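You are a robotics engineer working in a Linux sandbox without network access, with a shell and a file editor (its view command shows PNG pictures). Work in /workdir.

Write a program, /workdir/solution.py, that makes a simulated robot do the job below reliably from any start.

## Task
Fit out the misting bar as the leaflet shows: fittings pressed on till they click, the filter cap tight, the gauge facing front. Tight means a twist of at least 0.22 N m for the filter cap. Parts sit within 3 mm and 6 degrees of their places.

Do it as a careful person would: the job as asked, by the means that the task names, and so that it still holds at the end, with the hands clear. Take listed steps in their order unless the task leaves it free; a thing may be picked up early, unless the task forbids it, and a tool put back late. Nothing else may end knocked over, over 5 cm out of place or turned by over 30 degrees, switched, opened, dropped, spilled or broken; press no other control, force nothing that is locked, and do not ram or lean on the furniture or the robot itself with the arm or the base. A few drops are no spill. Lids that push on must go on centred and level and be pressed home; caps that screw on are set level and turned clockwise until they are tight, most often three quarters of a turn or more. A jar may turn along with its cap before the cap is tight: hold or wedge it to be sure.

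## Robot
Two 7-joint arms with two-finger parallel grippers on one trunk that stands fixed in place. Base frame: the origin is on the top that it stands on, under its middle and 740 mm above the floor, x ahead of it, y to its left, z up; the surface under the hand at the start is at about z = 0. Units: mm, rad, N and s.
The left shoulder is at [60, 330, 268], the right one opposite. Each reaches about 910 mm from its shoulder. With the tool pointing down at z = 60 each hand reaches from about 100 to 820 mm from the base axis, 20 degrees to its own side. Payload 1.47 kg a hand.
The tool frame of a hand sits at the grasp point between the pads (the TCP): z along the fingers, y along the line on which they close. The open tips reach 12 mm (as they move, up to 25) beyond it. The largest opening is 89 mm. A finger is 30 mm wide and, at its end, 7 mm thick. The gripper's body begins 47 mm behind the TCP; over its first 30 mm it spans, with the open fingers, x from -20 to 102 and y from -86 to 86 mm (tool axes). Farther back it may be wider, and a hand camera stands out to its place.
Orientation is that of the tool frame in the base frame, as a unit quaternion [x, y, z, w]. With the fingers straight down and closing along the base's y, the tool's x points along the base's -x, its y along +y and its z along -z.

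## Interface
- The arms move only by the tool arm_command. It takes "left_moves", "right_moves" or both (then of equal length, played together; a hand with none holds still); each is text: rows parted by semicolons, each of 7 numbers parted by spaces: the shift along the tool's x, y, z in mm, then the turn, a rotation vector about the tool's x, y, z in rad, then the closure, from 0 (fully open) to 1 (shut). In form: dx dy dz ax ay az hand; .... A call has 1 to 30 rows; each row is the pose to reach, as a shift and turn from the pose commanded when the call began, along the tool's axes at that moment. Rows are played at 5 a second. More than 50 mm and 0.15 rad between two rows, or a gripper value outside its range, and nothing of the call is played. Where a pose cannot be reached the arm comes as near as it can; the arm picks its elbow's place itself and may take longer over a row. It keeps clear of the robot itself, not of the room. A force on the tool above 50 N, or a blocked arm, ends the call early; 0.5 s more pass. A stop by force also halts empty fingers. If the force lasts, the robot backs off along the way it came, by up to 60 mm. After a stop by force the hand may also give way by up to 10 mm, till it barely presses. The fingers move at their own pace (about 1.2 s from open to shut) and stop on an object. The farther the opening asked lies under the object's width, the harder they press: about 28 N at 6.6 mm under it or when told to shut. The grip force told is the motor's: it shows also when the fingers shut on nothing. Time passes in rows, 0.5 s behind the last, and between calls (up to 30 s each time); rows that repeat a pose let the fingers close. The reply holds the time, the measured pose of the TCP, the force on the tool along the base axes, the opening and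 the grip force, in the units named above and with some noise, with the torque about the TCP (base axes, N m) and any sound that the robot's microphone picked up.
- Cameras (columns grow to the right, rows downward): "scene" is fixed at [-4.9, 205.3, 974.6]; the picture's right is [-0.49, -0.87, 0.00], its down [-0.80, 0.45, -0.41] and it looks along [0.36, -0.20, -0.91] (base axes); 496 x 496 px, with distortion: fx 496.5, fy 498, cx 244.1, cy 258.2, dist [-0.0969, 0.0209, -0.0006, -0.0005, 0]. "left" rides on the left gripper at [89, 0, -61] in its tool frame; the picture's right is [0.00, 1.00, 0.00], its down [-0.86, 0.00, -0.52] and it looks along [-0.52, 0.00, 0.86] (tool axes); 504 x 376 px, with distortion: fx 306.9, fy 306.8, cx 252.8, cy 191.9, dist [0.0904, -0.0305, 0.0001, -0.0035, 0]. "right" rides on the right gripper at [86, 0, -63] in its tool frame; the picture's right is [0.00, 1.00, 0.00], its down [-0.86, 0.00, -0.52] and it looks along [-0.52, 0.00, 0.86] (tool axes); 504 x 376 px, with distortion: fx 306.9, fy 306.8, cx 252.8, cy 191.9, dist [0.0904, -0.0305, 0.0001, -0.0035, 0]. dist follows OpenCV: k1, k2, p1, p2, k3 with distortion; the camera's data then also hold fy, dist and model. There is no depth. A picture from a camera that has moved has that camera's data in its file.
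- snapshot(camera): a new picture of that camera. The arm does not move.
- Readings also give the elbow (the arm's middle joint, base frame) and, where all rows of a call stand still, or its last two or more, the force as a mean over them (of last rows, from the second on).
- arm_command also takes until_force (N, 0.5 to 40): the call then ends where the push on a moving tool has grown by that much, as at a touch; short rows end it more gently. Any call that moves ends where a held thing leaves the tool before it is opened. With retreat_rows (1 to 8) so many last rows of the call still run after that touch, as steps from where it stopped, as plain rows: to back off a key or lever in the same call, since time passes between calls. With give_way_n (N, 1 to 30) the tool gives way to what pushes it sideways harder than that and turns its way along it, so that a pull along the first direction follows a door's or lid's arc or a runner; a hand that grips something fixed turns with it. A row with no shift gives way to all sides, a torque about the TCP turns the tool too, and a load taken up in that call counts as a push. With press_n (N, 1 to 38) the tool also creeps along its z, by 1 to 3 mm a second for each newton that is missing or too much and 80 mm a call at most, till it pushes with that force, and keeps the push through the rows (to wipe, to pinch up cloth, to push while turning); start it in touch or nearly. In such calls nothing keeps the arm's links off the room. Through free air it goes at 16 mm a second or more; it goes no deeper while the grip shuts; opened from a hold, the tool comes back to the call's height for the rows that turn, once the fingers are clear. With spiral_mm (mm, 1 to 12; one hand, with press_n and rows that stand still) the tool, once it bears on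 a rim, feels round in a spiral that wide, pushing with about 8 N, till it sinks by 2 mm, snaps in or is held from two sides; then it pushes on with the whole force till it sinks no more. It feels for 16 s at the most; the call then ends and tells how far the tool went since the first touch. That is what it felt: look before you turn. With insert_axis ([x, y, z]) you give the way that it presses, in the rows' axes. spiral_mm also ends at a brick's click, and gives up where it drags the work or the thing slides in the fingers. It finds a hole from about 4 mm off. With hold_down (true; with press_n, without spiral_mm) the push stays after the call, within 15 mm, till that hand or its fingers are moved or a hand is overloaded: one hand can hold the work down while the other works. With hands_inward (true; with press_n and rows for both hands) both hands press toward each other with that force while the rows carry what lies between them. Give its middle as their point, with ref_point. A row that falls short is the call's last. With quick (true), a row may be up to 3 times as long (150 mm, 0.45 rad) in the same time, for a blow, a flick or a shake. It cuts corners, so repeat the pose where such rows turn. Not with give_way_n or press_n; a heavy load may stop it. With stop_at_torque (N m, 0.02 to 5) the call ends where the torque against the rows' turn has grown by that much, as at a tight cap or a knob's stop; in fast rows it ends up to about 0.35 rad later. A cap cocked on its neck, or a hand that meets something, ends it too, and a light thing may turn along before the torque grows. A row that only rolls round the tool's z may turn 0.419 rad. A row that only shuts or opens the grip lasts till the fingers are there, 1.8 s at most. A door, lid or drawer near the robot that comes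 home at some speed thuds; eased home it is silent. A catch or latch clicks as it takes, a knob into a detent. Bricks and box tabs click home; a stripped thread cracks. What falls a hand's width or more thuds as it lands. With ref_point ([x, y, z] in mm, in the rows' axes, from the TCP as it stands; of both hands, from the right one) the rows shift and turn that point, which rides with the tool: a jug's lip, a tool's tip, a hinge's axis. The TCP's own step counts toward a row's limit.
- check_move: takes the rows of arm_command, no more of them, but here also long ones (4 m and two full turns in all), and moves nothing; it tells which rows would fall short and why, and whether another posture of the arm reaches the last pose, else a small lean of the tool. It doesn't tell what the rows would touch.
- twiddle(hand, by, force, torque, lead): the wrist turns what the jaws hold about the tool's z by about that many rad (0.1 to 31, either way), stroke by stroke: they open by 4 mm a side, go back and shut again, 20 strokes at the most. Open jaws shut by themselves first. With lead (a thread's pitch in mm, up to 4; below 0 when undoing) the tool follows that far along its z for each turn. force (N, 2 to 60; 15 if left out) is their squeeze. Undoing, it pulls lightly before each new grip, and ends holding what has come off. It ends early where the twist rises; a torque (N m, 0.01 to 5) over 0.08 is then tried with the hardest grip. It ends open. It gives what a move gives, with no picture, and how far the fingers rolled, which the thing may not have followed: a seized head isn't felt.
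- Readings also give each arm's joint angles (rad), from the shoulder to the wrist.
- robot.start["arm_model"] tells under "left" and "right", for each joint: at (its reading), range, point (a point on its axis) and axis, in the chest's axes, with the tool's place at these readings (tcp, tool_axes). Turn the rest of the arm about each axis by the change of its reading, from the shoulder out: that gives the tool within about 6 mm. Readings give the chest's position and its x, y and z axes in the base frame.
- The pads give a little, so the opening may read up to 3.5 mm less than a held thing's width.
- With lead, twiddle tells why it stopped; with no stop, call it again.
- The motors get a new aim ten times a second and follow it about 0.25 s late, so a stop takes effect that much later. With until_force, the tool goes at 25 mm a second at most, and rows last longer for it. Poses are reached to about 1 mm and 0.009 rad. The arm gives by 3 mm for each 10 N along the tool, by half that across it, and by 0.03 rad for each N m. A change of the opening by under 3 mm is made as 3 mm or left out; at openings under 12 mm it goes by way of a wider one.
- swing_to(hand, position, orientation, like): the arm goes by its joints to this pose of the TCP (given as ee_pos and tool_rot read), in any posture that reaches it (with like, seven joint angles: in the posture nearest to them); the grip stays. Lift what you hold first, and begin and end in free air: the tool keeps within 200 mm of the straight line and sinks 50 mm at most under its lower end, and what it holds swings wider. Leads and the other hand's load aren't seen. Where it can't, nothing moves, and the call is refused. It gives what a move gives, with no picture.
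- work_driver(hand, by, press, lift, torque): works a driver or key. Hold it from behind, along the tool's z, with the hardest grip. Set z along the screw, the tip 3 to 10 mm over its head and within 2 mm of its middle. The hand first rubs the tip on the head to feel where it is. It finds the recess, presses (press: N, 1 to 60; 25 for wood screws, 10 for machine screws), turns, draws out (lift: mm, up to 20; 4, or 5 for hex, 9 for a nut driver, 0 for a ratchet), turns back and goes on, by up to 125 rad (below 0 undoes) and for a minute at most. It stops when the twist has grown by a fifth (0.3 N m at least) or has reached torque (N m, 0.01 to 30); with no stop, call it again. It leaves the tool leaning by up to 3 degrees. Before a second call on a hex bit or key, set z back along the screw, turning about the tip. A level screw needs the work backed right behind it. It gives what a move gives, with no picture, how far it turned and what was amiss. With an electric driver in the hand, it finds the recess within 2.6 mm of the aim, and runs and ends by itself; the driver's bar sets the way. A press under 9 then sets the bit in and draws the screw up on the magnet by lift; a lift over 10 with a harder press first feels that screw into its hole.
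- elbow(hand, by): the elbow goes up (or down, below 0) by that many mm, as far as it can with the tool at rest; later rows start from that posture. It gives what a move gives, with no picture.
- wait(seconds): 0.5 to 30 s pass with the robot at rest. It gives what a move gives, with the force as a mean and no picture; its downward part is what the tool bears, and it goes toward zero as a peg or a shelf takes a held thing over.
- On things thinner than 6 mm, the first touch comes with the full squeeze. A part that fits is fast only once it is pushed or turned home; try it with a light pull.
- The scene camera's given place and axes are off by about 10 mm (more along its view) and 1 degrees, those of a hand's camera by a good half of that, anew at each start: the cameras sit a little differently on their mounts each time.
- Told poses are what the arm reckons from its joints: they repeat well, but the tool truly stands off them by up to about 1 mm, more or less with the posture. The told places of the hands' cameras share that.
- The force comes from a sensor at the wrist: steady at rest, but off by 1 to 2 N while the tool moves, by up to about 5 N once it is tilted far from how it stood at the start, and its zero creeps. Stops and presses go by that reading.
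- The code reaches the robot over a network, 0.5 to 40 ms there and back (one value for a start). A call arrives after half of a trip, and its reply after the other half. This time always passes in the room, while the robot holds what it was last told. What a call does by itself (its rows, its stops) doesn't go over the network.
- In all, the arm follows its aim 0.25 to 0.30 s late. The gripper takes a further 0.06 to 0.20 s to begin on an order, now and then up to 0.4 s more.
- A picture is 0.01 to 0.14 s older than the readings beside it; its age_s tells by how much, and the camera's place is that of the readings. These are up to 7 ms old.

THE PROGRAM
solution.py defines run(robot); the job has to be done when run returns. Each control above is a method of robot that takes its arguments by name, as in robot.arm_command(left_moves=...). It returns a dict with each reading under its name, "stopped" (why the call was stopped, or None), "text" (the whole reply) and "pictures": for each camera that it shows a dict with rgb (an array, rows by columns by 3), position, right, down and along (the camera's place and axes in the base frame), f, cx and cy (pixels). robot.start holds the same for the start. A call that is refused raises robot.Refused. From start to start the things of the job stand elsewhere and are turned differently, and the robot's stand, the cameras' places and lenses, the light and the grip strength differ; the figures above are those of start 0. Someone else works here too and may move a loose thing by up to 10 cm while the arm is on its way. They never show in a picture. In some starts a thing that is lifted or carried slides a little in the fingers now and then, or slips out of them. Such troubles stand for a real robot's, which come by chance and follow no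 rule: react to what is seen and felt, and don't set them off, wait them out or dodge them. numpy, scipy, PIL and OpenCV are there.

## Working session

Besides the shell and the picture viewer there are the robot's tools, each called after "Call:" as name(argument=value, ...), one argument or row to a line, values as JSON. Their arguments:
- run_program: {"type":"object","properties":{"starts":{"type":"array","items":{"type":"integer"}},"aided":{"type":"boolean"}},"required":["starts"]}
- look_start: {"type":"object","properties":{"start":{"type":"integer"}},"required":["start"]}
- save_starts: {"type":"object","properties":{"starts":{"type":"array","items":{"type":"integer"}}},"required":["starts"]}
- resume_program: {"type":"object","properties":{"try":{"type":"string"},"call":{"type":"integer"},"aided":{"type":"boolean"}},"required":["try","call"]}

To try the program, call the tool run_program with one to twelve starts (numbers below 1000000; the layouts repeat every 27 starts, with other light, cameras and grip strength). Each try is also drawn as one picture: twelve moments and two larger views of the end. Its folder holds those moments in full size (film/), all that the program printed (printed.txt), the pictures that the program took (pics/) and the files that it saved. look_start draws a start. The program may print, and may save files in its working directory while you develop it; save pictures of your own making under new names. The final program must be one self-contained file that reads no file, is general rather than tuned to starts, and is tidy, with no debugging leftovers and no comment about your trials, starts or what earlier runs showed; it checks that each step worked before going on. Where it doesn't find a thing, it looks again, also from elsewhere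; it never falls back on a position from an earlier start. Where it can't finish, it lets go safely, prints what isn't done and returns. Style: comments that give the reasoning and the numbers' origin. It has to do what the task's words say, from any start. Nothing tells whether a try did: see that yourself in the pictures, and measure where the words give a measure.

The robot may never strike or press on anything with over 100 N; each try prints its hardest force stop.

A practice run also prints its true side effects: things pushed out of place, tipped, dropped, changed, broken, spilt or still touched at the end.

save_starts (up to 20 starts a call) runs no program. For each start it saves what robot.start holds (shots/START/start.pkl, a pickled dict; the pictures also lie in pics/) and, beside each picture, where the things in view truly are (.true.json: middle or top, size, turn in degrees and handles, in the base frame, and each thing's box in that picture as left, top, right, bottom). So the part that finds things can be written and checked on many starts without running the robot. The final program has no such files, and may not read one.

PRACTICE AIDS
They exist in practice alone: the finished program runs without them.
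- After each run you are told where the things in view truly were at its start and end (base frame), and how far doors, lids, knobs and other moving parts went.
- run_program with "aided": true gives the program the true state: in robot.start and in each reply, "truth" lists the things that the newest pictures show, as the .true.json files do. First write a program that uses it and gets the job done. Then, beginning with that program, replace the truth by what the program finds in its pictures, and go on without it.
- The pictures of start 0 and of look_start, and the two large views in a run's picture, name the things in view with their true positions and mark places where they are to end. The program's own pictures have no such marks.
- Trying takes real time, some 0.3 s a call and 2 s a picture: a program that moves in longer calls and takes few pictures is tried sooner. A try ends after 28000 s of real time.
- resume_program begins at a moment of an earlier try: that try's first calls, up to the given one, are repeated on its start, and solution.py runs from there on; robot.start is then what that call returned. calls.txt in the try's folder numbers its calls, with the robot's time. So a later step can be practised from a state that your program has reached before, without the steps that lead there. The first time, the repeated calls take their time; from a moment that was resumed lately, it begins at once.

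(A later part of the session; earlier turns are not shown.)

```bash
cd /workdir; cat src/f_bench.py src/g_plan.py
```

```text
# --------------------------------------------------------------------------------------
# Knowing the table: the first survey, and keeping up with things that get moved.
# --------------------------------------------------------------------------------------

# Heights that the hands stay over while things are unaccounted for: the leaflet, the
# stand with its tallest riser and nozzle, and a riser in its rack.
OVER_LEAFLET, OVER_STAND, OVER_PARTS = 270.0, 210.0, 145.0
# How far a thing at rest may be from where it was seen: if it was left alone, and if nudged.
STAYED, NUDGED = np.array([2, 2, 1e-3, 1e-6, 1e-6, 0.5]), np.array([4, 4, 1e-3, 1e-6, 1e-6, 3])  # turns in mm at its far end
# The least merit of a real find. Steel scores low, and white has many look-alikes.
ENOUGH_MERIT = {"gauge": 0.3, "screen": 0.3, "stopper": 0.5, "leaflet": 0.25}


def believable(thing, score):
    return score > ENOUGH_MERIT.get(thing.name, 0.38)


class Bench:
    """The two hands and all that is known of the table. One hand works at a time."""

    def __init__(self, robot):
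        self.robot, self.link = robot, Link(robot)
        self.hands = [Hand(side, self.link) for side in ("left", "right")]
        self.hand = self.hands[1]  # the one at work
        self.stand, self.boards, self.leaflet, self.parts = make_things()
        self.clutter, self.floor = [], OVER_LEAFLET
        self.steady = set()  # things that were doubted at a glance and then found where they were

    def things(self, *but):
        everything = (self.stand, self.leaflet, *self.boards, *self.clutter, *self.parts)
        return [thing for thing in everything if thing.pose is not None and thing not in but]

    def other(self, hand):
        return self.hands[hand is self.hands[0]]

    def space(self, hand, *but, parked=True):
        """What a hand has to keep clear of, with the other arm at rest or else where it is."""
        other = self.other(hand)
        joints = other.rest_posture() if parked else other.joints
        return Space(self.things(*but), floor=self.floor, arm=other.as_obstacle(joints))

    def park(self, hand):
        """Takes an arm to its rest; where there is no way, it first goes back the way it came."""
        while np.abs(hand.rest_posture() - hand.joints).max() > 0.2:
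            space = self.space(hand, parked=False)
            if not (hand.travel(hand.rest_posture(), space) or hand.step_back(space)):
                raise Setback(f"the {hand.side} arm finds no way to its rest")
        hand.trail.clear()

    def go(self, hand, joints):
        """Makes a hand the one at work and takes it to a posture; returns whether it got there."""
        self.park(self.other(hand))
        self.hand = hand
        return hand.travel(joints, self.space(hand))

    def snap(self, hand):
        return View(self.robot.snapshot(camera=hand.side)["pictures"][hand.side], hand, self.hand)

    def look(self, hand, target, distance, count=1, dislike=lambda sights: 0):
        """Up to `count` pictures of a point from above and from different sides, from farther off if need be."""
        views, target = [], np.asarray(target, float)

        def rating(sights):
            alike = [np.maximum(0.7 - angle(sights, target - view.eye), 0) for view in views]
            slant = angle(sights, -UP)
            return np.where(slant < 53 * DEG, 1.5 * slant ** 2 + dislike(sights) + 5 * np.max(alike, 0, initial=0), np.inf)

        for _ in range(count):
            postures = (joints for farther in (1, 1.2, 1.45)
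                        for joints in hand.viewpoints(LOOKING_DOWN, target, [distance * farther], self.space(hand), rating))
            if any(self.go(hand, joints) for joints in postures):
                views.append(self.snap(hand))
        return views

    def side_views(self, earlier):
        """Postures in which the idle hand sees the working hand's load well: from low down and
        from a new side, past that hand and the stand, and not against the leaflet's drawings."""
        hand, watcher = self.hand, self.other(self.hand)
        points = carry(hand.pose @ hand.grasp, hand.part.inside[::3, :3])
        target = (points.mean(0) + (hand.pose @ hand.grasp)[:3, 3]) / 2
        gripper = Shape([block("none", corners[0], corners[-1]) for corners in np.sort(hand_corners(hand.gap), axis=1)])

        def meets(shape, frame, eye, reach=1):
            return struck(shape, carry(inverse(frame), eye), carry(inverse(frame), points), reach)

        def rating(sights):
            slant = angle(sights, -UP)
            cost = np.where((slant > 40 * DEG) & (slant < 76 * DEG), ((slant - 63 * DEG) / (20 * DEG)) ** 2, np.inf)
            for k in np.flatnonzero(np.isfinite(cost)):
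                eye = target - 250 * sights[k]
                cost[k] += 5 * np.mean(meets(gripper, hand.pose, eye) | meets(self.stand.shape, self.stand.pose, eye))
                cost[k] += np.mean(meets(self.leaflet.shape, self.leaflet.pose, eye, 4))
            for view in earlier:
                alike = sights @ unit(target - view.eye)
                cost += np.where(alike < 0.97, (2 if view.hand is hand else 4) * alike ** 4, np.inf)
            return cost

        return watcher.viewpoints(LOOKING_ACROSS, target, [225, 290, 370], self.space(watcher, parked=False), rating)

    def watch(self, earlier):
        """One more picture of the load, by the idle hand; None if that gets nowhere."""
        watcher = self.other(self.hand)
        for _ in range(2):  # from its rest it may get to a side that it can't get to directly
            if any(watcher.travel(joints, self.space(watcher, parked=False)) for joints in self.side_views(earlier)):
                return self.snap(watcher)
            self.park(watcher)

    def look_with_either(self, target, distance, count=1, **options):
        """The same by the hand at work, unless it cannot, or is empty and the other much nearer."""
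        far = [length(hand.chain.shoulder - target) - 200 * (hand is self.hand) - 1000 * bool(hand.part) for hand in self.hands]
        for k in np.argsort(far):
            views = self.look(self.hands[k], target, distance, count, **options)
            if views:
                return views
        return []

    def spot(self, views, thing, place=None, radius=190):
        """Searches the pictures for a thing, near a place or all over; returns whether it is found."""
        area = () if place is None else (np.maximum(place[:2] - radius, (80, -800)), place[:2] + radius)
        guess, thing.pose = thing.pose, None
        self.restack()
        frame, score = search(views, thing, self.things(), guess, *area) if views else (None, 0)
        if believable(thing, score):
            thing.pose = frame
            self.restack()
        return thing.pose is not None

    def restack(self):
        """What is mounted goes with the stand."""
        for part in self.parts:
            if part.mounted is not None:
                part.pose = None if self.stand.pose is None else self.stand.pose @ part.mounted

    def find(self, thing):
        """Looks for a thing where it should be, then round that place, then over the whole table."""
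        close = 320 if thing.flat else 230
        if thing.pose is not None:
            thing.whereabouts = thing.middle
            views = self.look_with_either(thing.middle, close, 3)
            frame, score = settle(views, thing, thing.pose, self.things(thing))
            if believable(thing, score) and apart(thing, frame, thing.pose) < 8:
                thing.pose = frame
            else:
                self.spot(views, thing, thing.whereabouts, 60)
        self.restack()
        floor = self.floor
        places = [thing.whereabouts] * (thing.whereabouts is not None) + [np.array([300., y, 0]) for y in (150, -150, 420, -420)]
        try:
            for place in places:
                if thing.pose is None:
                    self.floor = max(floor, OVER_STAND if thing.flat else OVER_PARTS)
                    # The aim is a little different each time, so that a second search sees more.
                    views = self.look_with_either((place + RANDOM.uniform(-25, 25, 3)) * [1, 1, 0], RANDOM.uniform(330, 380), 3)
                    self.follow_boards(views, thing)
                    if self.spot(views, thing, place, 230):
                        self.floor, place = floor, thing.middle
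                        self.spot(self.look_with_either(place, close, 3) + views, thing, place, 190 if thing.flat else 60)
        finally:
            self.floor = floor
        if thing.pose is None:
            raise Lost(f"the {thing.name} is nowhere to be seen")

    def follow_boards(self, views, sought):
        """A part that has left its place may have taken its board along."""
        for board in self.boards * (not sought.flat):
            before, (share, shown) = board.pose, agreement(views, board.shape, board.pose)
            if shown > 1.2 and share < 0.35 and not self.spot(views, board, board.middle, 200):
                board.pose = before

    def catch_up(self, things):
        """Looks for things that may have left their places, the large ones first. A part that
        is lost holds up only its own step."""
        for thing in sorted(things, key=lambda thing: not thing.flat):
            before = thing.pose
            if thing.flat and before is not None:
                thing.whereabouts, thing.pose = thing.middle, None
            try:
                self.find(thing)
                if before is not None and apart(thing, thing.pose, before) < 4:
                    self.steady.add(thing)
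            except Lost:
                if thing.flat:
                    raise

    def still_there(self, view, thing, trust):
        """Fits a thing anew where it was last seen, and takes over that share of the change.
        False if the picture shows that place without it."""
        others, reach = self.things(thing), length(thing.shape.corners - thing.shape.middle).max()
        fits = []
        for spread in (STAYED, NUDGED):
            frame = fit([view], thing.shape, thing.pose, spread / [1, 1, 1, 1, 1, reach], others)
            fits.append((frame, *agreement([view], thing.shape, frame, others)))
        frame, share, shown = fits[int(fits[1][1] > fits[0][1] + 0.1)]
        if share > MATCHED and (thing.flat or apart(thing, frame, thing.pose) < 5):
            thing.pose = blend(thing.pose, frame, trust)
            self.restack()
            return True
        return shown < 0.5 or thing in self.steady

    def check_surroundings(self, place, focus):
        """One picture from where the hand is, to see that the things near a place are still there.
        For the part in focus it counts a little less than the many pictures before it."""
        view = self.snap(self.hand)
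        loose = [part for part in self.parts if part.pose is not None and part.mounted is None]
        near = [thing for thing in [self.stand, *loose] if length(thing.middle - place) < (260 if thing.flat else 130)]
        moved = [thing for thing in near if not self.still_there(view, thing, (thing is focus) * (1 if thing.flat else 0.3))]
        if moved:
            raise Moved(moved)
        return view

    def sightings(self, views):
        """The poses that single pictures give the stand, best first. Till the cameras are
        calibrated, pictures from different sides disagree too much to be used together."""
        found = sorted(((view, *sight_stand(view, self.stand)) for view in views), key=lambda f: -f[2])
        return [(view, frame) for view, frame, score in found if score > 0.4]

    def locate_stand(self, views):
        for y in (0, 250, -250, None):
            for _, frame in self.sightings(views):
                self.stand.pose = levelled(frame)
                return
            views = [] if y is None else self.look_with_either((300, y, 0), 460, 2)
        raise Lost("the stand is nowhere to be seen")

    def adjust_camera(self, hand):
        """Calibrates a hand's camera on the stand; returns the pictures."""
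        for _ in range(3):
            sightings = self.sightings(self.look(hand, self.stand.middle, 290, 5))
            views = [view for view, _ in sightings]
            if len(views) >= 3:
                reconcile(hand, sightings, self.stand)
                calibrate(hand, views, [self.stand])
                if all(agreement([view], self.stand.shape, self.stand.pose)[0] > 0.3 for view in views):
                    return views
            hand.correction = pose()
            self.locate_stand(views[-1:])
        raise Lost(f"the {hand.side} camera's pictures of the stand don't agree")

    def survey(self):
        """Finds the large things from high up, then each camera's true place, then the parts."""
        for hand in self.hands:
            hand.rise(350 - hand.pose[2, 3])
        views = [view for hand in self.hands[::-1] for y in (480, 250, 0) for view in self.look(hand, (360, y * hand.outward, 0), 480)]
        self.locate_stand(views)
        if not self.spot(views, self.leaflet, np.array([560, self.stand.pose[1, 3]]), 300):
            self.leaflet.whereabouts = self.stand.middle + 280 * X
            self.find(self.leaflet)
        for hand, board in zip(self.hands, self.boards):
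            if not self.spot(views, board, self.stand.middle + 330 * hand.outward * Y, 200):
                self.find(board)
        self.clutter, self.floor = [find_clutter(views, self.things())], OVER_PARTS
        for hand, board in zip(self.hands, self.boards):
            own = self.adjust_camera(hand) + self.look(hand, board.middle, 380, 4)
            choose_rack(own[-4:], board)
            calibrate(hand, own, [self.stand, board])
            hand.calibrated = True
            views += own
        self.leaflet.pose = fit(views, self.leaflet.shape, self.leaflet.pose, FLAT * 2, (), (20, 12, 8, 5, 3))
        self.clutter = []
        self.clutter = [find_clutter(views, self.things())]
        for part in self.parts:
            self.spot(views, part)
        self.floor = 0.0
        # The tilt of a part that an edge props up takes a closer look.
        self.catch_up([part for part in self.parts if part.pose is None or not self.at_rest(part)])

    def at_rest(self, part):
        resting = laid_down(part, part.pose, Space(self.things(part)))
        return resting is not None and apart(part, resting, part.pose) < 0.5


# --------------------------------------------------------------------------------------
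# Planning holds. The hand always comes straight down and leaves straight up, but it may
# lean: a part that lies is taken by a corner of the pads with the hand leaning one way,
# and stands upright once the hand leans the other way.
# --------------------------------------------------------------------------------------

Hold = namedtuple("Hold", "tool width narrow wide cost")  # the tool's pose in the part's frame; three openings
Way = namedtuple("Way", "cost hand hold frame joints opening")  # a hold on a part that is in the pose `frame`
MARGIN = 1.0  # the least room that is planned for round the fingers


def pad_contact(shape, tips):
    """For fingertips in each pose: the width that the pads meet, its middle along the closing
    line, the whole part's half width about that, the size of the contact and its place."""
    points = carry(inverse(tips), shape.points)
    x, y, z = np.moveaxis(points, -1, 0)
    # The hand may be over 1 mm off: what could be met sets the width, what surely is sets the size.
    between = (np.abs(x) < PAD_HALF + 1.5) & (z < 1.5)
    on_pad = (np.abs(x) < PAD_HALF - 1) & (z < -1) & (z > 1 - PAD_LENGTH)
    starts = np.flatnonzero(np.diff(shape.owner, prepend=-1))
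    sides, sizes = [], []
    for out in (y, -y):
        sides.append(np.max(out, 1, where=between, initial=-99))
        crest = out > np.maximum.reduceat(out, starts, 1)[:, shape.owner] - 0.25
        touched = on_pad & crest & (out > sides[-1][:, None] - 0.7)  # the pads give by about that
        extent = [np.max(v, 1, where=touched, initial=-99) - np.min(v, 1, where=touched, initial=99) for v in (x, z)]
        sizes.append(np.hypot(*np.maximum(extent, 0)))
    middle = (sides[0] - sides[1]) / 2
    place = touched @ shape.points / np.maximum(touched.sum(1), 1)[:, None]
    return sides[0] + sides[1], middle, np.abs(y - middle[:, None]).max(1), np.minimum(*sizes), place


def holds_on(part):
    """The sound holds on a part. The pads' leading corner reaches past its axis by some
    overlap at some station, or else the pads close on its two ends."""
    tall, overlaps = part.shape.corners[:, 2].max(), [4, 5.5, 7, 9, 11.5, 15]
    spacing = 1 + tall // 60
    roll, lean, overlap, station = grid(part.rolls, np.array([0, 15, 30, 37, 45, 60, 75, 90]) * DEG, overlaps, np.arange(3, tall + 25, spacing))
    corners = pose(np.outer(overlap, X) + np.outer(station, UP)) @ turn(Y, -lean)
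    tips = turn(UP, roll) @ corners @ pose(-PAD_HALF * X) @ FINGERS_DOWN
    kinds = np.column_stack([roll, lean, overlap, station // (5 * spacing)])
    # For getting a part out of a corner, the hand may also lean a little from the foot's side.
    turned_round = (lean > 50 * DEG) & (lean < 80 * DEG)
    tips = np.concatenate([tips, turn(UP, roll[turned_round]) @ pose(tall * UP) @ turn(X, np.pi) @ turn(UP, -roll[turned_round]) @ tips[turned_round]])
    kinds = np.vstack([kinds, kinds[turned_round] * [1, -1, 1, 1]])
    roll, overlap, aside = grid(part.rolls, overlaps, [0, -5, 5, -9, 9])
    tips = np.concatenate([tips, turn(UP, roll) @ pose(np.outer(overlap, X) + np.outer(aside, Y), np.column_stack([Y, UP, X]))])
    kinds = np.vstack([kinds, np.column_stack([roll, roll - 9, overlap, aside])])
    width, middle, half, size, place = pad_contact(part.shape, tips)
    tools = tips @ pose(np.outer(middle, Y) - np.outer(tip_reach(width), UP))
    narrow, wide = 2 * half + 6, np.minimum(2 * half + 13, WIDEST)
    # A long contact keeps the part from swivelling; a short lever keeps its foot on aim.
    cost = 10 / np.maximum(size, 1) + 4 / kinds[:, 2] + length(place - part.shape.middle) / 80 + place[:, 2] / 150
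    alone = Space([], np.insert(part.shape.points[::5], 3, 0, axis=1), -np.inf)
    good = np.flatnonzero((size > 3.9) & (narrow < WIDEST))
    good = good[np.argsort(cost[good])]
    good = good[np.unique(np.column_stack([kinds, width.round()])[good], axis=0, return_index=True)[1]]  # the best of each kind
    good = good[alone.beside_hand(tools[good], narrow[good]) > 2.9]
    return [Hold(tools[k] @ turn(UP, flip), width[k], narrow[k], wide[k], cost[k]) for k in good for flip in (0, np.pi)]


def pressing_holds(part):
    """Shut fingertips on a part's top: flat on it or, leaning, by the middle of an edge. Only
    their long edges span the screen's bore."""
    height, edges = part.shape.corners[:, 2].max(), [(X, 6.5 * Y)] + [(Y, -PAD_HALF * X)] * (part.name != "screen")
    tips = [pose()] + [turn(axis, side * lean * DEG) @ pose(side * edge) for lean in (10, 20, 30) for side in (1, -1) for axis, edge in edges]
    return [Hold(pose(height * UP) @ tip @ FINGERS_DOWN @ pose(-tip_reach(0) * UP), 0, 0, 0, 4 * angle(tip[:3, 2], UP)) for tip in tips]


def lean_cost(tools):
    """A leaning hand is less exact, and sees little with its camera on the under side. One that
    lies nearly level sweeps low over the table and is a last resort."""
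    lean = angle(tools[..., :3, 2], -UP)
    cost = 0.5 * (lean / (45 * DEG)) ** 2 + 0.3 * np.maximum(-tools[..., 2, 0], 0) + 4 * (lean > 62 * DEG)
    return np.where(lean < 95 * DEG, cost, np.inf)


def clear_ways(space, holds, frames, costs, margin=MARGIN):
    """Tries each hold on a part in each pose. Returns the pairs that leave room: their holds'
    and poses' numbers, the tool's poses, the openings to come with and the costs."""
    which, where = grid(range(len(holds)), range(len(frames)))
    tools, width, narrow, wide, _ = (np.array(column)[which] for column in zip(*holds))
    tools = frames[where] @ tools
    cost = np.broadcast_to(costs, len(frames))[where] + lean_cost(tools)
    live = np.flatnonzero(np.isfinite(cost))
    for gap in (width, narrow):
        live = live[space.under_hand(tools[live], gap[live]) > margin - 0.1]
    for gap, height in ((narrow, 0), (width, 0), (narrow, 10), (narrow, 30), (narrow, HOVER)):
        room = space.beside_hand(backed(tools[live], height), gap[live], 10)
        cost[live] += 0.6 * (1 - room / 10) ** 2
        cost[live] += np.maximum(MARGIN - room, 0)
        live = live[room > margin]
    tools, narrow, wide = tools[live], narrow[live], wide[live]
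    roomy = (space.under_hand(tools, wide) > 0.9) & (space.beside_hand(tools, wide, 10) > 3)
    return which[live], where[live], tools, np.where(roomy, wide, narrow), cost[live] + 0.3 * ~roomy


def best_ways(hand, space, holds, frames, costs=0.0, margin=MARGIN):
    """For each hold the best way to have it on a part in one of these poses, or None."""
    ways = [None] * len(holds)
    which, where, tools, opening, cost = clear_ways(space, holds, frames, costs, margin)
    joints, strain = hand.chain.postures(tools, space, HOVER)
    # A wrist near the other shoulder hems in the arm that is to look on.
    crowding = np.clip((280 - length(carry(tools, WRIST) - hand.chain.shoulder * [1, -1, 1])) / 80, 0, 2)
    cost = cost + 0.6 * strain + crowding + hand.distrust(tools)
    for k in np.argsort(-cost):
        if np.isfinite(cost[k]):
            ways[which[k]] = Way(cost[k], hand, holds[which[k]], frames[where[k]], joints[k], opening[k])
    return ways


def cheapest(ways):
    return min(filter(None, ways), key=lambda way: way.cost, default=None)


def best_move(bench, part, frame, goals, costs=0.0):
    """The best way to take a part that is in a pose, such that the same hold brings it to one
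    of the goals."""
    starts = frame @ part.twins
    tools = np.array([hold.tool for hold in part.holds])
    spaces = {hand: bench.space(hand, part) for hand in bench.hands}
    # What a hold costs at the least lets the search stop early; fingertips under the table rule it out.
    placed = starts[:, None] @ tools
    tips = carry(placed, [(-PAD_HALF, 0, 25), (PAD_HALF, 0, 25)])
    least = np.where((tips[..., 2] - Space(bench.things()).ground(tips)).min(-1) > 0, lean_cost(placed), np.inf).min(0)
    least += [hold.cost for hold in part.holds] + lean_cost(goals[:, None] @ tools).min(0)
    order = [k for k in np.argsort(least) if np.isfinite(least[k])]
    best = None
    for first in range(0, len(order), 16):
        if best and best.cost < least[order[first]] + 1:
            break
        for hand in bench.hands:
            takes = list(filter(None, best_ways(hand, spaces[hand], [part.holds[k] for k in order[first:first + 16]], starts)))
            puts = best_ways(hand, spaces[hand], [take.hold for take in takes], goals, costs) if takes else []
            extra = 0.15 * (hand is not bench.hand)  # changing hands takes time
            best = cheapest([best] + [take._replace(cost=take.cost + put.cost + take.hold.cost + extra) for take, put in zip(takes, puts) if put])
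    return best


def free_places(bench, part, near):
    """The three best level places for putting a part down: roomy, near a point and the stand,
    and well away from the robot's columns."""
    space = Space(bench.things(part))
    places = np.column_stack(grid(np.arange(200, 460, 15), np.arange(-500, 501, 15), [0.]))
    places[:, 2] = space.ground(places)
    room, elbow_room = space.from_balls(np.insert(places, 3, 0, axis=1)[:, None]), Space([], floor=-np.inf).round_points(places)
    rating = np.minimum(room, 80) + 0.4 * np.minimum(elbow_room, 210) - 0.04 * (length(places - near) + length(places - bench.stand.middle))
    rating[room < part.shape.middle[2] + 20] = -np.inf
    for _ in range(3):
        if np.isfinite(rating.max()):
            place = places[rating.argmax()]
            rating[length(places - place) < 100] = -np.inf
            yield place


def put_at(place, part, frames):
    """A part's poses in these orientations, with its middle over a place and its lowest point on it."""
    lowest = carry(frames, part.shape.corners)[..., 2].min(-1)
    return pose(place - carry(frames, part.shape.middle) * [1, 1, 0] - np.multiply.outer(lowest, UP)) @ frames


def resting_poses(bench, part):
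    """Poses in which a part may be laid out anew."""
    lying = turn(Y, 90 * DEG) @ turn(UP, 90 * DEG)
    frames = np.array([pose()] * part.squat + list(turn(UP, circle(8)[[2, 6, 1, 7, 0, 3, 5, 4]]) @ lying))
    return [frame for place in free_places(bench, part, part.middle) for frame in put_at(place, part, frames)]


def free_turns(hand, space, tools, joints, gap, pivot, by):
    """For a hand in each pose and posture, how much of a turn about the vertical through a
    pivot its surroundings and its joints allow. Near the last joint's limit the robot would
    contort its elbow, so 0.35 rad are kept spare there."""
    free, live, joints = np.zeros(len(tools)), np.arange(len(tools)), joints.copy()
    for turned in np.linspace(0, by, 2 + int(abs(by) / (6 * DEG))):
        poses = about(pivot, np.r_[0, 0, 0, UP * turned]) @ tools[live]
        joints[live], good = hand.chain.solve(poses, joints[live])
        good &= np.isfinite(hand.chain.strain(joints[live])) & (np.abs(joints[live, 6]) < hand.chain.high[6] - 0.35)
        good &= (space.round_hand(poses, gap[live]) > 2) & (hand.chain.room(joints[live], space) > 3)
        live = live[good]
        free[live] = abs(turned)
        if not len(live):
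            break
    return free
```

```bash
cd /workdir; cat tools/state.py tools/hook.py tools/tr.sh tools/ed.py; ls runs | tail -20; ls data/033 data/033/*19* | head -30
```

```text
"""exec this. R=Run(dir): R.bench(call) = Fitter in the state of the last snapshot at/before call; R.view(n) = snapshot number n."""
exec(open('/workdir/tools/replay.py').read())
class Run:
    def __init__(s,run):
        run=run if run.startswith('/') else (glob.glob(f'/workdir/data/*/{run}')+glob.glob(f'/workdir/runs/{run}'))[0]
        s.dir=run; s.start,s.log=pickle.load(open(run+'/log.pkl','rb')); s.states=pickle.load(open(run+'/states.pkl','rb')) if os.path.exists(run+'/states.pkl') else {}
        fs=sorted((f for f in glob.glob(run+'/pics/*.png') if not os.path.basename(f).startswith('000_')),key=lambda f:int(os.path.basename(f).split('_')[0]))
        s.snaps=[i for i,l in enumerate(s.log) if l[0]=='snapshot']
        for i,f in zip(s.snaps,fs): s.log[i][2]['file']=f
        class RB:
            class Refused(Exception): pass
            start=s.start
        s.b=Fitter(RB())
        s.base=s.b.stand.shape; s.allparts=list(s.b.parts)
    def reading(s,call):
        for name,k,r in s.log[:call][::-1]:
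            if name not in('snapshot','check_move') and not isinstance(r,str): return r
        return s.start
    def bench(s,call=None,part=None,holds=False):
        b=s.b
        if part: st=s.states[part]; call=st['call']
        else: st=s.log[max(i for i in s.snaps if i<call)][2]['state']
        b.link.reply=s.reading(call); P={p.name:p for p in s.allparts}
        shape=s.base
        for n,m in st['done'].items(): shape=shape.joined(P[n].shape,m)
        b.stand.reshape(shape); b.parts=[p for p in s.allparts if p.name not in st['done']]
        for t in (b.stand,b.leaflet,*b.parts): t.pose=st['poses'][t.name]
        for p in b.parts:
            p.mounted=st['mounted'][p.name]
            if holds and not p.holds: p.holds=holds_on(p)
        for t,(f,l) in zip(b.boards,st['boards']): t.shape,t.pose=board_shape(l),f
        if s.states:
            c=Thing("clutter", Shape([drum("none", -2, -1, 1)], next(iter(s.states.values()))['clutter']), []); c.pose=pose(); b.clutter=[c]
        b.floor=st['floor']
        for h in b.hands:
            h.correction=st['corr'][h.side]; h.calibrated=True; h.casts=[st['casts'][h.side]]*50 if st['casts'][h.side] is not None else []; h.opening=st['opening'][h.side]; h.part=None; h.commanded=h.pose
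            if h.side==st['hand']:
                b.hand=h
                if st['held']: h.part,h.grasp,h.hold=P[st['held'][0]],st['held'][1],Hold(*st['held'][2])
        s.P=P
        return b
    def view(s,n):
        i=s.snaps[n-1]; b=s.bench(i+1); side=s.log[i][1]['camera']; h=b.hands[side=='right']
        v=View(with_rgb(s.log[i][2])['pictures'][side],h,b.hand); v.truth={t['name']:t for t in s.log[i][2].get('truth',[])}
        return v


# ======== development tracing (not part of the final program)
import pickle as _pickle, time as _time, traceback as _tb
_LOG, _DEPTH, _OUT, _T = [], [0], open("trace.txt", "w"), [0.0]
_NAMES = {'cap': 'filter cap', 'tap': 'tap grip', 'coupling': 'hose coupling', 'gauge': 'pressure gauge', 'screen': 'filter screen', 'stopper': 'end stopper', 'stand': 'misting bar stand', 'leaflet': 'leaflet'}
for _c in ('red', 'green', 'yellow'):
    _NAMES[_c + ' riser'] = _c + ' riser pipe'; _NAMES[_c + ' nozzle'] = _c + ' mist nozzle'
_TRUTH, _BENCH = {}, []
def _v(a, n=1): return "[" + " ".join(f"{x:.{n}f}" for x in np.ravel(a)) + "]"
def _say(s):
    _OUT.write(f"{len(_LOG):4d} t{_T[0]:6.1f} c{_time.process_time():5.0f} " + "  " * _DEPTH[0] + s + "\n"); _OUT.flush()
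def _short(a):
    if isinstance(a, Thing): return a.name
    if isinstance(a, Hand): return a.side
    if isinstance(a, Way):
        t = a.frame @ a.hold.tool
        return f"<{a.hand.side[0]} c{a.cost:.1f} phi{angle(a.hold.tool[:3,2],-UP)/DEG:.0f} lean{angle(t[:3,2],-UP)/DEG:.0f}{'u' if t[2,0]>0 else 'd'} w{a.hold.width:.0f} o{a.opening:.0f} h{a.hold.cost:.1f} q{_v(a.joints)}>"
    if isinstance(a, (bool, np.bool_, str)) or a is None: return str(a)
    if isinstance(a, (int, float)): return f"{a:.2f}"
    if isinstance(a, np.ndarray) and a.shape == (4, 4): return "@" + _v(a[:3, 3])
    if isinstance(a, np.ndarray) and a.size <= 7: return _v(a)
    if isinstance(a, (list, tuple)) and len(a) < 13: return "(" + ",".join(map(_short, a)) + ")"
    return "."
def _err(thing, frame):
    t = _TRUTH.get(_NAMES.get(thing.name))
    if frame is None or t is None: return ""
    if thing.name == 'stand': return f" err{_v(frame[:2,3]-t['centre'][:2])} yaw{(heading(frame[:3,0])/DEG-t['yaw']+180)%360-180:.1f}"
    if thing.flat: return ""
    return f" err{_v(carry(frame,thing.shape.middle)-t['centre'])} tilt {angle(frame[:3,2],UP)/DEG:.1f}/{t.get('tilt')}"
def _state(b):
    h = b.hand
    return dict(corr={x.side: x.correction.copy() for x in b.hands}, held=h.part and (h.part.name, h.grasp.copy(), tuple(h.hold)), hand=h.side, floor=b.floor,
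                casts={x.side: np.median(x.casts, 0) if x.casts else None for x in b.hands}, opening={x.side: x.opening for x in b.hands},
                poses={t.name: None if t.pose is None else t.pose.copy() for t in (b.stand, b.leaflet, *b.parts)}, done=dict(_DONE),
                mounted={t.name: None if t.mounted is None else t.mounted.copy() for t in b.parts},
                boards=[(None if t.pose is None else t.pose.copy(), t.shape.slabs[1][2][1] * 2) for t in b.boards])
def _keep(f):
    def fit_out(self, part):
        _STATES[part.name] = dict(_state(self), call=len(_LOG), clutter=self.clutter[0].shape.balls, mount={x.side: x.mount for x in self.hands})
        _pickle.dump(_STATES, open("states.pkl", "wb"))
        r = f(self, part)
        if r: _DONE[part.name] = part.mounted.copy()
        return r
    return fit_out
_STATES, _DONE = {}, {}
Fitter.fit_out = _keep(Fitter.fit_out)
_init = Fitter.__init__
def _init2(self, robot):
    _init(self, robot); _BENCH[:] = [self]
Fitter.__init__ = _init2
class Spy:
    def __init__(s, robot): s._r, s.start, s.Refused = robot, robot.start, robot.Refused
    def __getattr__(s, name):
        f = getattr(s._r, name)
        def call(**k):
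            try: r = f(**k)
            except s.Refused as e:
                _LOG.append((name, k, str(e))); _say(f"!! {name} refused: {e}"); raise
            _LOG.append((name, k, {**r, 'pictures': {c: {n: v for n, v in p.items() if n != 'rgb'} for c, p in (r.get('pictures') or {}).items()}}))
            _T[0] = r.get('t', _T[0])
            if name == 'snapshot':
                if _BENCH: _LOG[-1][2]['state'] = _state(_BENCH[0])
                tr = r.get('truth') or []
                for t in (tr.get('things', []) if isinstance(tr, dict) else tr): _TRUTH[t['name']] = t
                _say(f". snapshot #{sum(l[0]=='snapshot' for l in _LOG)} {k['camera']}")
            elif name != 'check_move':
                h = k.get('hand') or ('left' if 'left_moves' in k else 'right')
                rows = k.get(h + '_moves', '').split(';')
                opt = {n: v for n, v in k.items() if n not in ('left_moves', 'right_moves', 'hand', 'position', 'orientation', 'like', 'insert_axis')}
                _say(f". {name[:5]} {h[0]} n{len(rows)} {opt or ''} p{_v(r[h+'_ee_pos'])} f{_v(r[h+'_contact_force'])} tz{r[h+'_wrist_torque'][2]:.2f} g{r[h+'_finger_gap']:.1f}"
                     + (f" q{_v(r[h+'_joint angles'])}" if name == 'swing_to' else "") + (f" STOP {r['stopped']}" if r.get('stopped') else "") + (f" HEARD {r['heard']}" if r.get('heard') else ""))
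            return r
        return call
def _trace(cls, names):
    for name in names.split():
        if not hasattr(cls, name): continue
        def wrap(f, name=name):
            def g(self, *a, **k):
                _say(f"{name}({', '.join(map(_short, a))})"); _DEPTH[0] += 1
                try: r = f(self, *a, **k)
                except Exception as e:
                    _DEPTH[0] -= 1; _say(f"{name} XX {type(e).__name__}: {e}"); raise
                _DEPTH[0] -= 1
                extra = ""
                if name == 'find': a = (0, a[0])
                if name in ('spot', 'still_there', 'find'): extra = _err(a[1], a[1].pose) + (" at" + _v(a[1].middle, 0) if a[1].pose is not None else "")
                if name == 'sight_load': extra = _err(self.hand.part, self.hand.pose @ self.hand.grasp) if self.hand.part else ''
                if r is not None or extra: _say(f"{name} -> {_short(r)}{extra}")
                return r
            return g
        setattr(cls, name, wrap(getattr(cls, name)))
_trace(Fitter, "survey adjust_camera spot find still_there take sight_load start_thread in_seat bring_over let_go lay_down insert lay_out mount touch_top press grip_to_turn come_over screw_on read_dial face_front recover seated fit_out inspect set_down free_hand catch_up")
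def _watch(name, show):
    f = globals()[name]
    def g(*a):
        r = f(*a); _say(f"{name}: {show(a, r)}"); return r
    globals()[name] = g
_watch('locate_load', lambda a, r: f"views {len(a[0])} score {r[1]:.2f} foot{_v(r[0][:3,3]-a[2][:3,3])} tilt {angle(r[0][:3,2],a[2][:3,2])/DEG:.1f} each{_v([agreement([v],a[1].shape,r[0])[0] for v in a[0]],2)} doubt {doubt(a[0],a[1].shape,r[0]):.2f}")
_print = print
def print(*a):
    _say("PRINT " + " ".join(map(str, a))); _print(*a)
_run = run
def run(robot):
    try: _run(Spy(robot))
    except BaseException:
        _say(_tb.format_exc()); raise
    finally:
        _pickle.dump(({**robot.start, 'pictures': {c: {n: v for n, v in p.items() if n != 'rgb'} for c, p in robot.start['pictures'].items()}}, _LOG), open("log.pkl", "wb"))
#!/bin/bash
# tr.sh RUN FROM TO [all]
f=$(ls -d /workdir/runs/$1*|head -1)/trace.txt
if [ -n "$4" ]; then pat="^$"; else pat="swing\|snapshot\|still_there(\|check_grasp(\|spot(\|set_down("; fi
awk -v a=$2 -v b=$3 '$1>=a && $1<=b' $f | grep -v "$pat" | sed 's/ c *[0-9]* / /; s/  */ /g; s/arm_c //; s/; the commanded pose is now the measured one//' | cut -c1-190
def sub(p,*pairs):
    p='/workdir/src/'+p if '/' not in p else p
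    s=open(p).read()
    for a,b in pairs:
        if isinstance(a,tuple):
            i=s.index(a[0]); j=s.index(a[1],i) if a[1] else len(s); s=s[:i]+b+s[j:]
        else:
            assert a in s,(p,a); s=s.replace(a,b)
    open(p,'w').write(s)
032_start20
032_start22
032_start24
032_start26
032_start4
032_start5
032_start6
032_start7
033_start10
033_start11
033_start14
033_start15
033_start17
033_start18
033_start19
033_start21
033_start22
033_start26
033_start8
033_start9
data/033:
033_start11
033_start14
033_start19
033_start21
033_start22
033_start26

data/033/033_start19:
calls.txt
film
film.png
log.pkl
pics
printed.txt
solution.py
states.pkl
trace.txt
```

```bash
cd /workdir; cat src/b_kit.py; cat tools/plan5.py
```

```text
# --------------------------------------------------------------------------------------
# The things of the job, built from convex pieces. Sizes are the kit's, in mm, measured in
# calibrated pictures. A part's z runs from its foot (the end that goes on) to its top.
# --------------------------------------------------------------------------------------

COLOURS = ["red", "yellow", "green", "blue", "white", "brass", "metal", "steel", "black", "wood", "rack", "table", "none"]
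RANDOM = np.random.default_rng(0)
SIDES = 24  # a round piece's facets: they stray from the circle by under 1 % of its radius


class Piece:
    """A convex solid between two polygons, with points along its edges."""

    def __init__(self, colour, lower, upper, spacing):
        self.colour, self.spacing, count = colour, spacing, len(lower)
        self.corners = np.vstack([lower, upper])
        self.middle = self.corners.mean(0)
        after = np.roll(np.arange(count), -1)
        end = np.cross(lower[1] - lower[0], lower[2] - lower[1])
        normals = unit(np.vstack([np.cross(lower[after] - lower, upper - lower), end, end]))
        anchors = np.vstack([lower, lower[0], upper[0]])
        normals *= np.sign(dot(normals, anchors - self.middle))[:, None]
        self.planes = np.column_stack([normals, -dot(normals, anchors)])
        self.volume = cv2.contourArea(np.float32((lower - lower[0]) @ np.linalg.svd(end[None])[2][1:].T)) * length(upper.mean(0) - lower.mean(0))
        side = np.arange(count)
        start, stop = np.vstack([lower, upper, lower]), np.vstack([lower[after], upper[after], upper])
        faces = np.column_stack([np.tile(side, 3), np.r_[[count] * count, [count + 1] * count, (side - 1) % count]])
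        shares = np.maximum(1, np.round(length(stop - start) / spacing)).astype(int)
        edge = np.repeat(np.arange(len(shares)), shares)
        along = np.concatenate([(np.arange(n) + 0.5) / n for n in shares])
        self.points = start[edge] + (stop - start)[edge] * along[:, None]
        self.tangents, self.normals = unit(stop - start)[edge], normals[faces[edge]]

    def moved(self, frame):
        return Piece(self.colour, *np.split(carry(frame, self.corners), 2), self.spacing)


def drum(colour, z0, z1, r0, r1=None, frame=pose(), sides=SIDES):
    ring = np.column_stack([np.sin(circle(sides)), np.cos(circle(sides)), np.zeros(sides)])
    ends = [carry(frame, ring * r + UP * z) for z, r in ((z0, r0), (z1, r1 or r0))]
    return Piece(colour, *ends, spacing=2.0)


def block(colour, low, high, frame=pose()):
    corners = carry(frame, box_corners(low, high))
    return Piece(colour, corners[[0, 4, 6, 2]], corners[[1, 5, 7, 3]], spacing=8.0)


class Shape:
    """Pieces for the cameras; balls (x, y, z, radius) and slabs for keeping clear."""

    def __init__(self, pieces, balls=(), slabs=()):
        self.pieces, self.slabs = list(pieces), list(slabs)
        self.balls = np.reshape(balls, (-1, 4))
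        self.colours = np.array([p.colour for p in pieces])
        self.owner = np.concatenate([[k] * len(p.points) for k, p in enumerate(pieces)])
        self.points, self.tangents, self.normals = (
            np.concatenate([getattr(p, name) for p in pieces]) for name in ("points", "tangents", "normals"))
        self.planes = np.array([np.resize(p.planes, (SIDES + 2, 4)) for p in pieces])
        self.middles = np.array([p.middle for p in pieces])
        self.radii = np.array([length(p.corners - p.middle).max() for p in pieces])
        self.corners = np.vstack([p.corners for p in pieces])
        self.middle = (self.corners.min(0) + self.corners.max(0)) / 2

    def joined(self, other, frame):
        """This shape with another one fixed to it in a pose."""
        return Shape(self.pieces + [p.moved(frame) for p in other.pieces], [*self.balls, *moved_balls(frame, other.balls)], self.slabs)

    def rests(self):
        """The directions that point down when the shape rests on a level surface: those in
        which its centre of mass lies over a face of its hull. Spigots are thin-walled."""
        masses = [p.volume * (0.5 if np.isclose(p.corners[:, 0].max(), SPIGOT_RADIUS) else 1) for p in self.pieces]
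        centre, planes = np.average(self.middles, 0, masses), ConvexHull(self.corners).equations
        feet = centre - planes[:, :3] * (planes @ np.r_[centre, 1])[:, None]
        return planes[(feet @ planes[:, :3].T + planes[:, 3]).max(1) < 1e-3, :3]

    def depth(self, points):
        """For each point and piece, how far inside the piece it lies (below zero: outside)."""
        return -(self.planes[..., :3] @ points.T + self.planes[..., 3:]).max(1).T

    def spots(self, count):
        """Random points inside the coloured pieces, and as many in a shell round them."""
        coloured = [p for p in self.pieces if p.colour not in ("none", "steel") and p.volume > 30]
        shares = np.sqrt([p.volume for p in coloured])
        inside, shell = [], []
        for piece, share in zip(coloured, np.ceil(count * shares / shares.sum()).astype(int)):
            ends = RANDOM.choice(piece.points, (2, 8 * share))
            points = ends[0] + (ends[1] - ends[0]) * RANDOM.uniform(0.1, 0.3, (8 * share, 1))
            inside += [(*p, COLOURS.index(piece.colour)) for p in points[(self.depth(points) > 0.1).sum(1) < 2][:share]]
            out = unit(ends[0] - piece.middle)
            points = ends[0] + out * max(6, 0.1 * length(piece.corners - piece.middle).max())
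            shell += [(*p, COLOURS.index(piece.colour)) for p in points[self.depth(points).max(1) < -3][:share]]
        return np.array(inside), np.array(shell)


def rod(start, stop, radius):
    """Balls in a row, close enough to stand for a rod."""
    count = 2 + int(length(np.subtract(stop, start)) / max(0.8 * radius, 4))
    return [(*p, radius) for p in np.linspace(start, stop, count)]


def hoop(frame, radius, thickness):
    """Balls round the rim of a disc and one in its middle."""
    ring = np.column_stack([np.sin(circle(12)), np.cos(circle(12)), np.zeros(12)]) * (radius - thickness)
    return [(*p, thickness) for p in carry(frame, np.vstack([ring, [0, 0, 0]]))]


def slab(colour, low, high, frame=pose()):
    """A block that is kept clear of as a whole and, with balls of no size, by its edges."""
    piece = block(colour, low, high, frame)
    upper = piece.points[carry(inverse(frame), piece.points)[:, 2] > high[2] - 0.01]
    return piece, [(*p, 0) for p in upper], (frame, np.array(low, float), np.array(high, float))


def turned(profile):
    """A lathe-turned part from its sections (colour, from z, to z, radius[, upper radius])."""
    balls = []
    for _, z0, z1, *radii in profile:
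        r = max(radii)
        if z1 - z0 < 1:
            continue
        if r > 11:
            balls += [b for z in np.linspace(min(z0 + 4, z1 - 4), z1 - 4, 1 + int((z1 - z0) / 10)) for b in hoop(pose(UP * z), r + 0.5, 5)]
        else:
            inset = min(0.5 * r, (z1 - z0) / 2)
            balls += rod(UP * (z0 + inset), UP * (z1 - inset), r + 0.3)
    return Shape([drum(*section) for section in profile], balls)


RISERS = {"green": 126, "yellow": 101, "red": 76}
SPIGOT_RADIUS = 5.7


def riser_profile(colour, tall):
    return [(colour, 0, 16, SPIGOT_RADIUS), (colour, 16, 20, 10.3), (colour, 20, tall - 24, 6.4),
            ("black", tall - 24, tall - 11, 8.3), ("black", tall - 11, tall, 4.3)]


def nozzle_profile(colour):
    # The hexagon at the foot counts as round, midway between its flats and its corners.
    return [(colour, 0, 11.5, 8.9), (colour, 11.5, 17, 8.5), (colour, 17, 20.5, 8.5, 3), ("none", 20.5, 26, 1.3),
            (colour, 26, 30, 2, 8.5), (colour, 30, 32, 8.5)]


STOPPER = [("white", 0, 16, SPIGOT_RADIUS), ("white", 16, 21, 10.3), ("white", 21, 37, 7.5)]
SCREEN = [("black", -0.05, 0.5, 8), ("blue", 0, 6, 12), ("steel", 6, 44, 11.5), ("blue", 44, 50, 12), ("black", 49.5, 50.05, 8)]
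CAP = [("blue", 0, 23.5, 24.2), ("blue", 23.5, 26, 24.2, 22)]
COUPLING = [("brass", 0, 22, 13.2), ("brass", 22, 34, 9.9), ("brass", 34, 54, 6.5, 5.5)]
GAUGE_STEM = [("brass", 0, 16, SPIGOT_RADIUS), ("brass", 16, 20, 8.5), ("brass", 20, 30, 6)]
DIAL = pose(UP * 51) @ turn(X, 90 * DEG)  # its z looks out of the face, along the gauge's -y


def gauge_shape():
    stem = turned(GAUGE_STEM)
    dial = [drum(*section, 21, frame=DIAL) for section in (("metal", -10, -9), ("steel", -9, 9), ("metal", 9, 10))]
    balls = [b for z in (-5.5, 5.5) for b in hoop(DIAL @ pose(UP * z), 21.5, 5.5)]
    return Shape(stem.pieces + dial, [*stem.balls, *balls])


def tap_shape():
    # Six lobes, two of them along y, as in the leaflet's view from above.
    return Shape([drum("red", 0, 13, 17, sides=6), drum("red", 13, 16, 17, 14.5, sides=6)], hoop(pose(UP * 8), 17.5, 8.5))


# The stand's frame: the middle of its plate, x toward the bend, the front toward -y.
ROW = 36.0
RING_TOP = 52.3
RINGS = {"white": -120.0, "green": -50.0, "yellow": 20.0, "red": 90.0}
INLET, TAP_STEM, HOUSING, GAUGE_SOCKET = -120.0, -55.0, 25.0, 100.0


def stand_shape():
    plate, balls, plate_slab = slab("none", (-150, -65, 0), (150, 65, 4))
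    posts = [(x, ROW, section) for colour, x in RINGS.items() for section in (
        ("none", 12, 44, 12), (colour, 44, RING_TOP, 12.85), ("black", RING_TOP - 0.3, RING_TOP + 0.02, 7.6))]
    posts += [(INLET, -ROW, ("none", 12, 44, 12)), (INLET, -ROW, ("brass", 44, 62, 6.9)),
              (TAP_STEM, -ROW, ("none", 12, 46, 14)), (TAP_STEM, -ROW, ("brass", 46, 57.5, 3.6)),
              (HOUSING, -ROW, ("none", 12, 74, 18.5)), (GAUGE_SOCKET, -ROW, ("none", 12, RING_TOP, 13))]
    pieces = [plate]
    for x, y, section in posts:
        pieces.append(drum(*section, frame=pose((x, y, 0))))
        balls += [(x + u, y + v, z, r) for u, v, z, r in turned([section]).balls]
    for start, stop in (((-120, ROW), (135, ROW)), ((-120, -ROW), (135, -ROW)), ((135, -ROW), (135, ROW))):
        run = np.subtract(stop, start)
        pieces.append(drum("none", 0, length(run), 10, frame=pose((*start, 22)) @ turn(UP, heading(run)) @ turn(Y, 90 * DEG)))
        balls += rod((*start, 22), (*stop, 22), 14)  # the pipe with its clips
    return Shape(pieces, balls, [plate_slab])


BOARD_TOP, RACK_TOP, RACK_LENGTHS = 8.5, 26.3, (160, 130)


def board_shape(rack_length):
    """A board with the rack along its +x side."""
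    parts = [slab("wood", (-120, -100, 0), (120, 100, BOARD_TOP)), slab("rack", (66, -rack_length / 2, BOARD_TOP), (94, rack_length / 2, RACK_TOP))]
    return Shape([p[0] for p in parts], parts[0][1] + parts[1][1], [p[2] for p in parts])


def leaflet_shape():
    """A tent of card: the origin in the middle of its front edge, leaning back toward +x."""
    gable = np.array([(0., 0, 0), (193, 0, 0), (172, 0, 265)])
    _, balls, behind_sheet = slab("none", (0, -210, -170), (316, 210, 0), turn(Y, -57 * DEG))
    return Shape([Piece("metal", gable - 210 * Y, gable + 210 * Y, spacing=8.0)], balls, [behind_sheet])


class Thing:
    """A shape and where it stands, once that is known. A search for it starts from its
    `marks`: patches of some colour and width at some height over the table."""

    flat, squat, spigot = True, False, 0.0

    def __init__(self, name, shape, marks, yaws=circle(12)):
        self.name, self.marks, self.yaws, self.pose = name, marks, yaws, None
        self.whereabouts = None  # where to look first when its pose is unknown
        self.reshape(shape)

    def reshape(self, shape):
        self.shape = shape
        self.inside, self.shell = shape.spots(60) if self.marks else (None, None)

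    @property
    def middle(self):
        return carry(self.pose, self.shape.middle)


class Part(Thing):
    """A loose part. It may lie, lean or stand, on the table, on a board or in a rack."""

    flat = False

    def __init__(self, name, shape, colour, width, heights=(13, 30), more=()):
        super().__init__(name, shape, [(colour, width, height) for height in heights] + list(more))
        self.spigot = 16.0 if name in ("gauge", "stopper") or "riser" in name else 0.0
        # The turns about its axis that leave it looking the same, and those at which the pads
        # may close on it: the gauge has its faces and its rim.
        turns = {"gauge": circle(2), "tap": circle(6)}.get(name, circle(24))
        self.rolls = [0, np.pi / 2] if name == "gauge" else [0]
        self.twins = turn(UP, turns)
        if name == "screen":  # its two ends are alike
            self.twins = np.concatenate([self.twins, about(shape.middle, np.r_[0, 0, 0, np.pi * X]) @ self.twins])
        self.squat = name in ("cap", "tap")  # these lie on their foot
        self.rests = shape.rests()
        self.mounted = None  # its pose on the stand, while it is there but not yet fast
        self.holds = []


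def make_things():
    stand = Thing("stand", stand_shape(), [("green", 22, 50)])
    boards = [Thing("board", board_shape(rack_length), [("wood", 150, 5)]) for rack_length in RACK_LENGTHS]
    leaflet = Thing("leaflet", leaflet_shape(), [("metal", 200, 60)], np.linspace(-0.5, 0.5, 7))  # it faces its reader
    parts = [Part(f"{c} riser", turned(riser_profile(c, tall)), c, 16, (15, 50)) for c, tall in RISERS.items()]
    parts += [Part("cap", turned(CAP), "blue", 45, (30,)), Part("tap", tap_shape(), "red", 30, (15,)),
              Part("coupling", turned(COUPLING), "brass", 24, (17,)),
              Part("gauge", gauge_shape(), "brass", 14, (15, 33), [("metal", 30, 62)]),
              Part("screen", turned(SCREEN), "blue", 16, (16, 50, 58))]
    parts += [Part(f"{c} nozzle", turned(nozzle_profile(c)), c, 18, (14,)) for c in RISERS]
    parts += [Part("stopper", turned(STOPPER), "white", 18, (15,))]
    return stand, boards, leaflet, parts
exec(open('/workdir/tools/plan1.py').read().split("if __name__")[0])
def put(b,h,q,gap=None):
    t=h.chain.tool_at(q); r=b.link.reply=dict(b.link.reply)
    r[h.side+'_joint angles']=q; r[h.side+'_ee_pos']=t[:3,3]; r[h.side+'_tool_rot']=Rotation.from_matrix(t[:3,:3]).as_quat()
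    if gap is not None: r[h.side+'_finger_gap']=gap
class V: pass
DEBUG=os.environ.get('DEBUG')
def fake_swing(b,h):
    def swing(q): h.n+=1; h.trail.append(h.joints); put(b,h,q)
    h.grip=lambda g: put(b,h,h.joints,g)
    h.swing=swing; h.n=0
def tryarrive(b,w):
    try: b.arrive(w); return ''
    except Setback as e: put(b,w.hand,w.joints); return ' NOWAY'
exec(open('/workdir/tools/state.py').read())
ST=sorted(glob.glob('/workdir/data/states/*')); have={r.split('start')[1] for r in ST}
ALL=ST+[r for r in runs() if r.split('start')[1] not in have]
if len(sys.argv)>2: ALL=[r for r in ALL if r.split('start')[-1] in sys.argv[2:]]
def bench_of(run):
    if 'states' not in run: return fake_bench(run)
    return Run(run).bench(part='green riser',holds=True)
for run in ALL[int(sys.argv[1])::2]:
    b=bench_of(run); P={p.name:p for p in b.parts}; 
    for h in b.hands: fake_swing(b,h); put(b,h,h.rest_posture())
    def snap(h):
        v=V(); v.hand=h; v.eye=(h.pose@h.mount)[:3,3]; return v
    b.snap=snap; line=[]
    for n in list(SEATS)[:int(os.environ.get('N',12))]:
        p=P[n]; t0=time.time(); w=best_move(b,p,p.pose,*b.seat_goals(p)); out=''
        if not w or w.cost>AWKWARD:
            pl=b.lay_out(p,w.cost-1.5 if w else np.inf)
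            if pl: out=f'RELAY c{pl[0].cost:.0f} '; p.pose=pl[1][0]; r=laid_down(p,raised(p.pose,-hovering(p,p.pose,Space(b.things(p)))),Space(b.things(p))); p.pose=p.pose if r is None else r; w=best_move(b,p,p.pose,*b.seat_goals(p))
            elif not w: out='FAIL '+str([(q.name,q.middle.round()) for q in b.parts if length(q.middle-p.middle)<120])
        if w:
            h=w.hand; put(b,h,h.joints,w.opening); out+=tryarrive(b,w); b.hand=h; h.part,h.hold,h.grasp=p,w.hold,inverse(w.hold.tool); p.pose=None; put(b,h,h.joints,w.hold.width)
            way,=best_ways(h,b.space(h),[h.hold],*b.seat_goals(p),MARGIN-2.5); seat=SEATS[n]; out+=tryarrive(b,way).replace('WAY','CARRY')
            q=h.chain.solve(raised(way.frame@h.hold.tool,seat.foot[2]+seat.mouth+20-way.frame[2,3])[None],way.joints[None])[0][0]; put(b,h,q,w.hold.width)
            out+=f"{h.side[0]}{w.cost:.0f}"; taken=[snap(h)]; o=b.other(h); o.n=0; c=(h.pose@h.grasp)[:3,3]; t1=time.time(); S=[]
            for k in range(2):
                v=b.watch(taken)
                if not v and DEBUG:
                    sv=b.side_views(taken); sp=b.space(o,parked=False); print('  ',n,'side views',len(sv),'from',o.joints.round(1))
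                    for q in sv[:2]:
                        for wy in list(o.ways_round(q,sp))[:6:5]:
                            J=np.vstack([np.linspace(a,z,3+int(np.abs(z-a).max()/.1)) for a,z in zip([o.joints,*wy],[*wy,q])]); T=o.chain.forward(J)[0]
                            g=0.1*length(T[:,None,:3,3]-T[[0,-1],:3,3])-4
                            for nm,kind in zip('ftr',sp.kinds()):
                                r1,r2=o.room(T,kind),o.chain.room(J,kind); r=np.minimum(r1,r2); need=np.minimum(BERTH,(r[[0,-1]]+g).min(1)); i=(r-need).argmin()
                                if (r<need).any(): print('      ',q.round(1),len(wy),nm,f'{i}/{len(J)} hand {r1[i]:.0f} links {r2[i]:.0f} need {need[i]:.0f} ends',r[[0,-1]].round())
                    break
                if v: taken.append(v); S.append(unit(c-v.eye))
            out+=(f" V{len(S)}" if len(S)<2 else "")
            try: b.park(o)
            except Setback: out+=' NOPARK'
            h.part=None; put(b,h,h.chain.perch(way.joints,100),w.opening); put(b,o,o.rest_posture())
        b.stand.reshape(b.stand.shape.joined(p.shape,pose(SEATS[n].foot))); b.parts.remove(p)
        line.append(f"{n[0]+n.split()[1][0] if ' ' in n else n[:3]}:{out}" if len(out)>2 else out)
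    print(run[-7:],'|'.join(line),flush=True)
```

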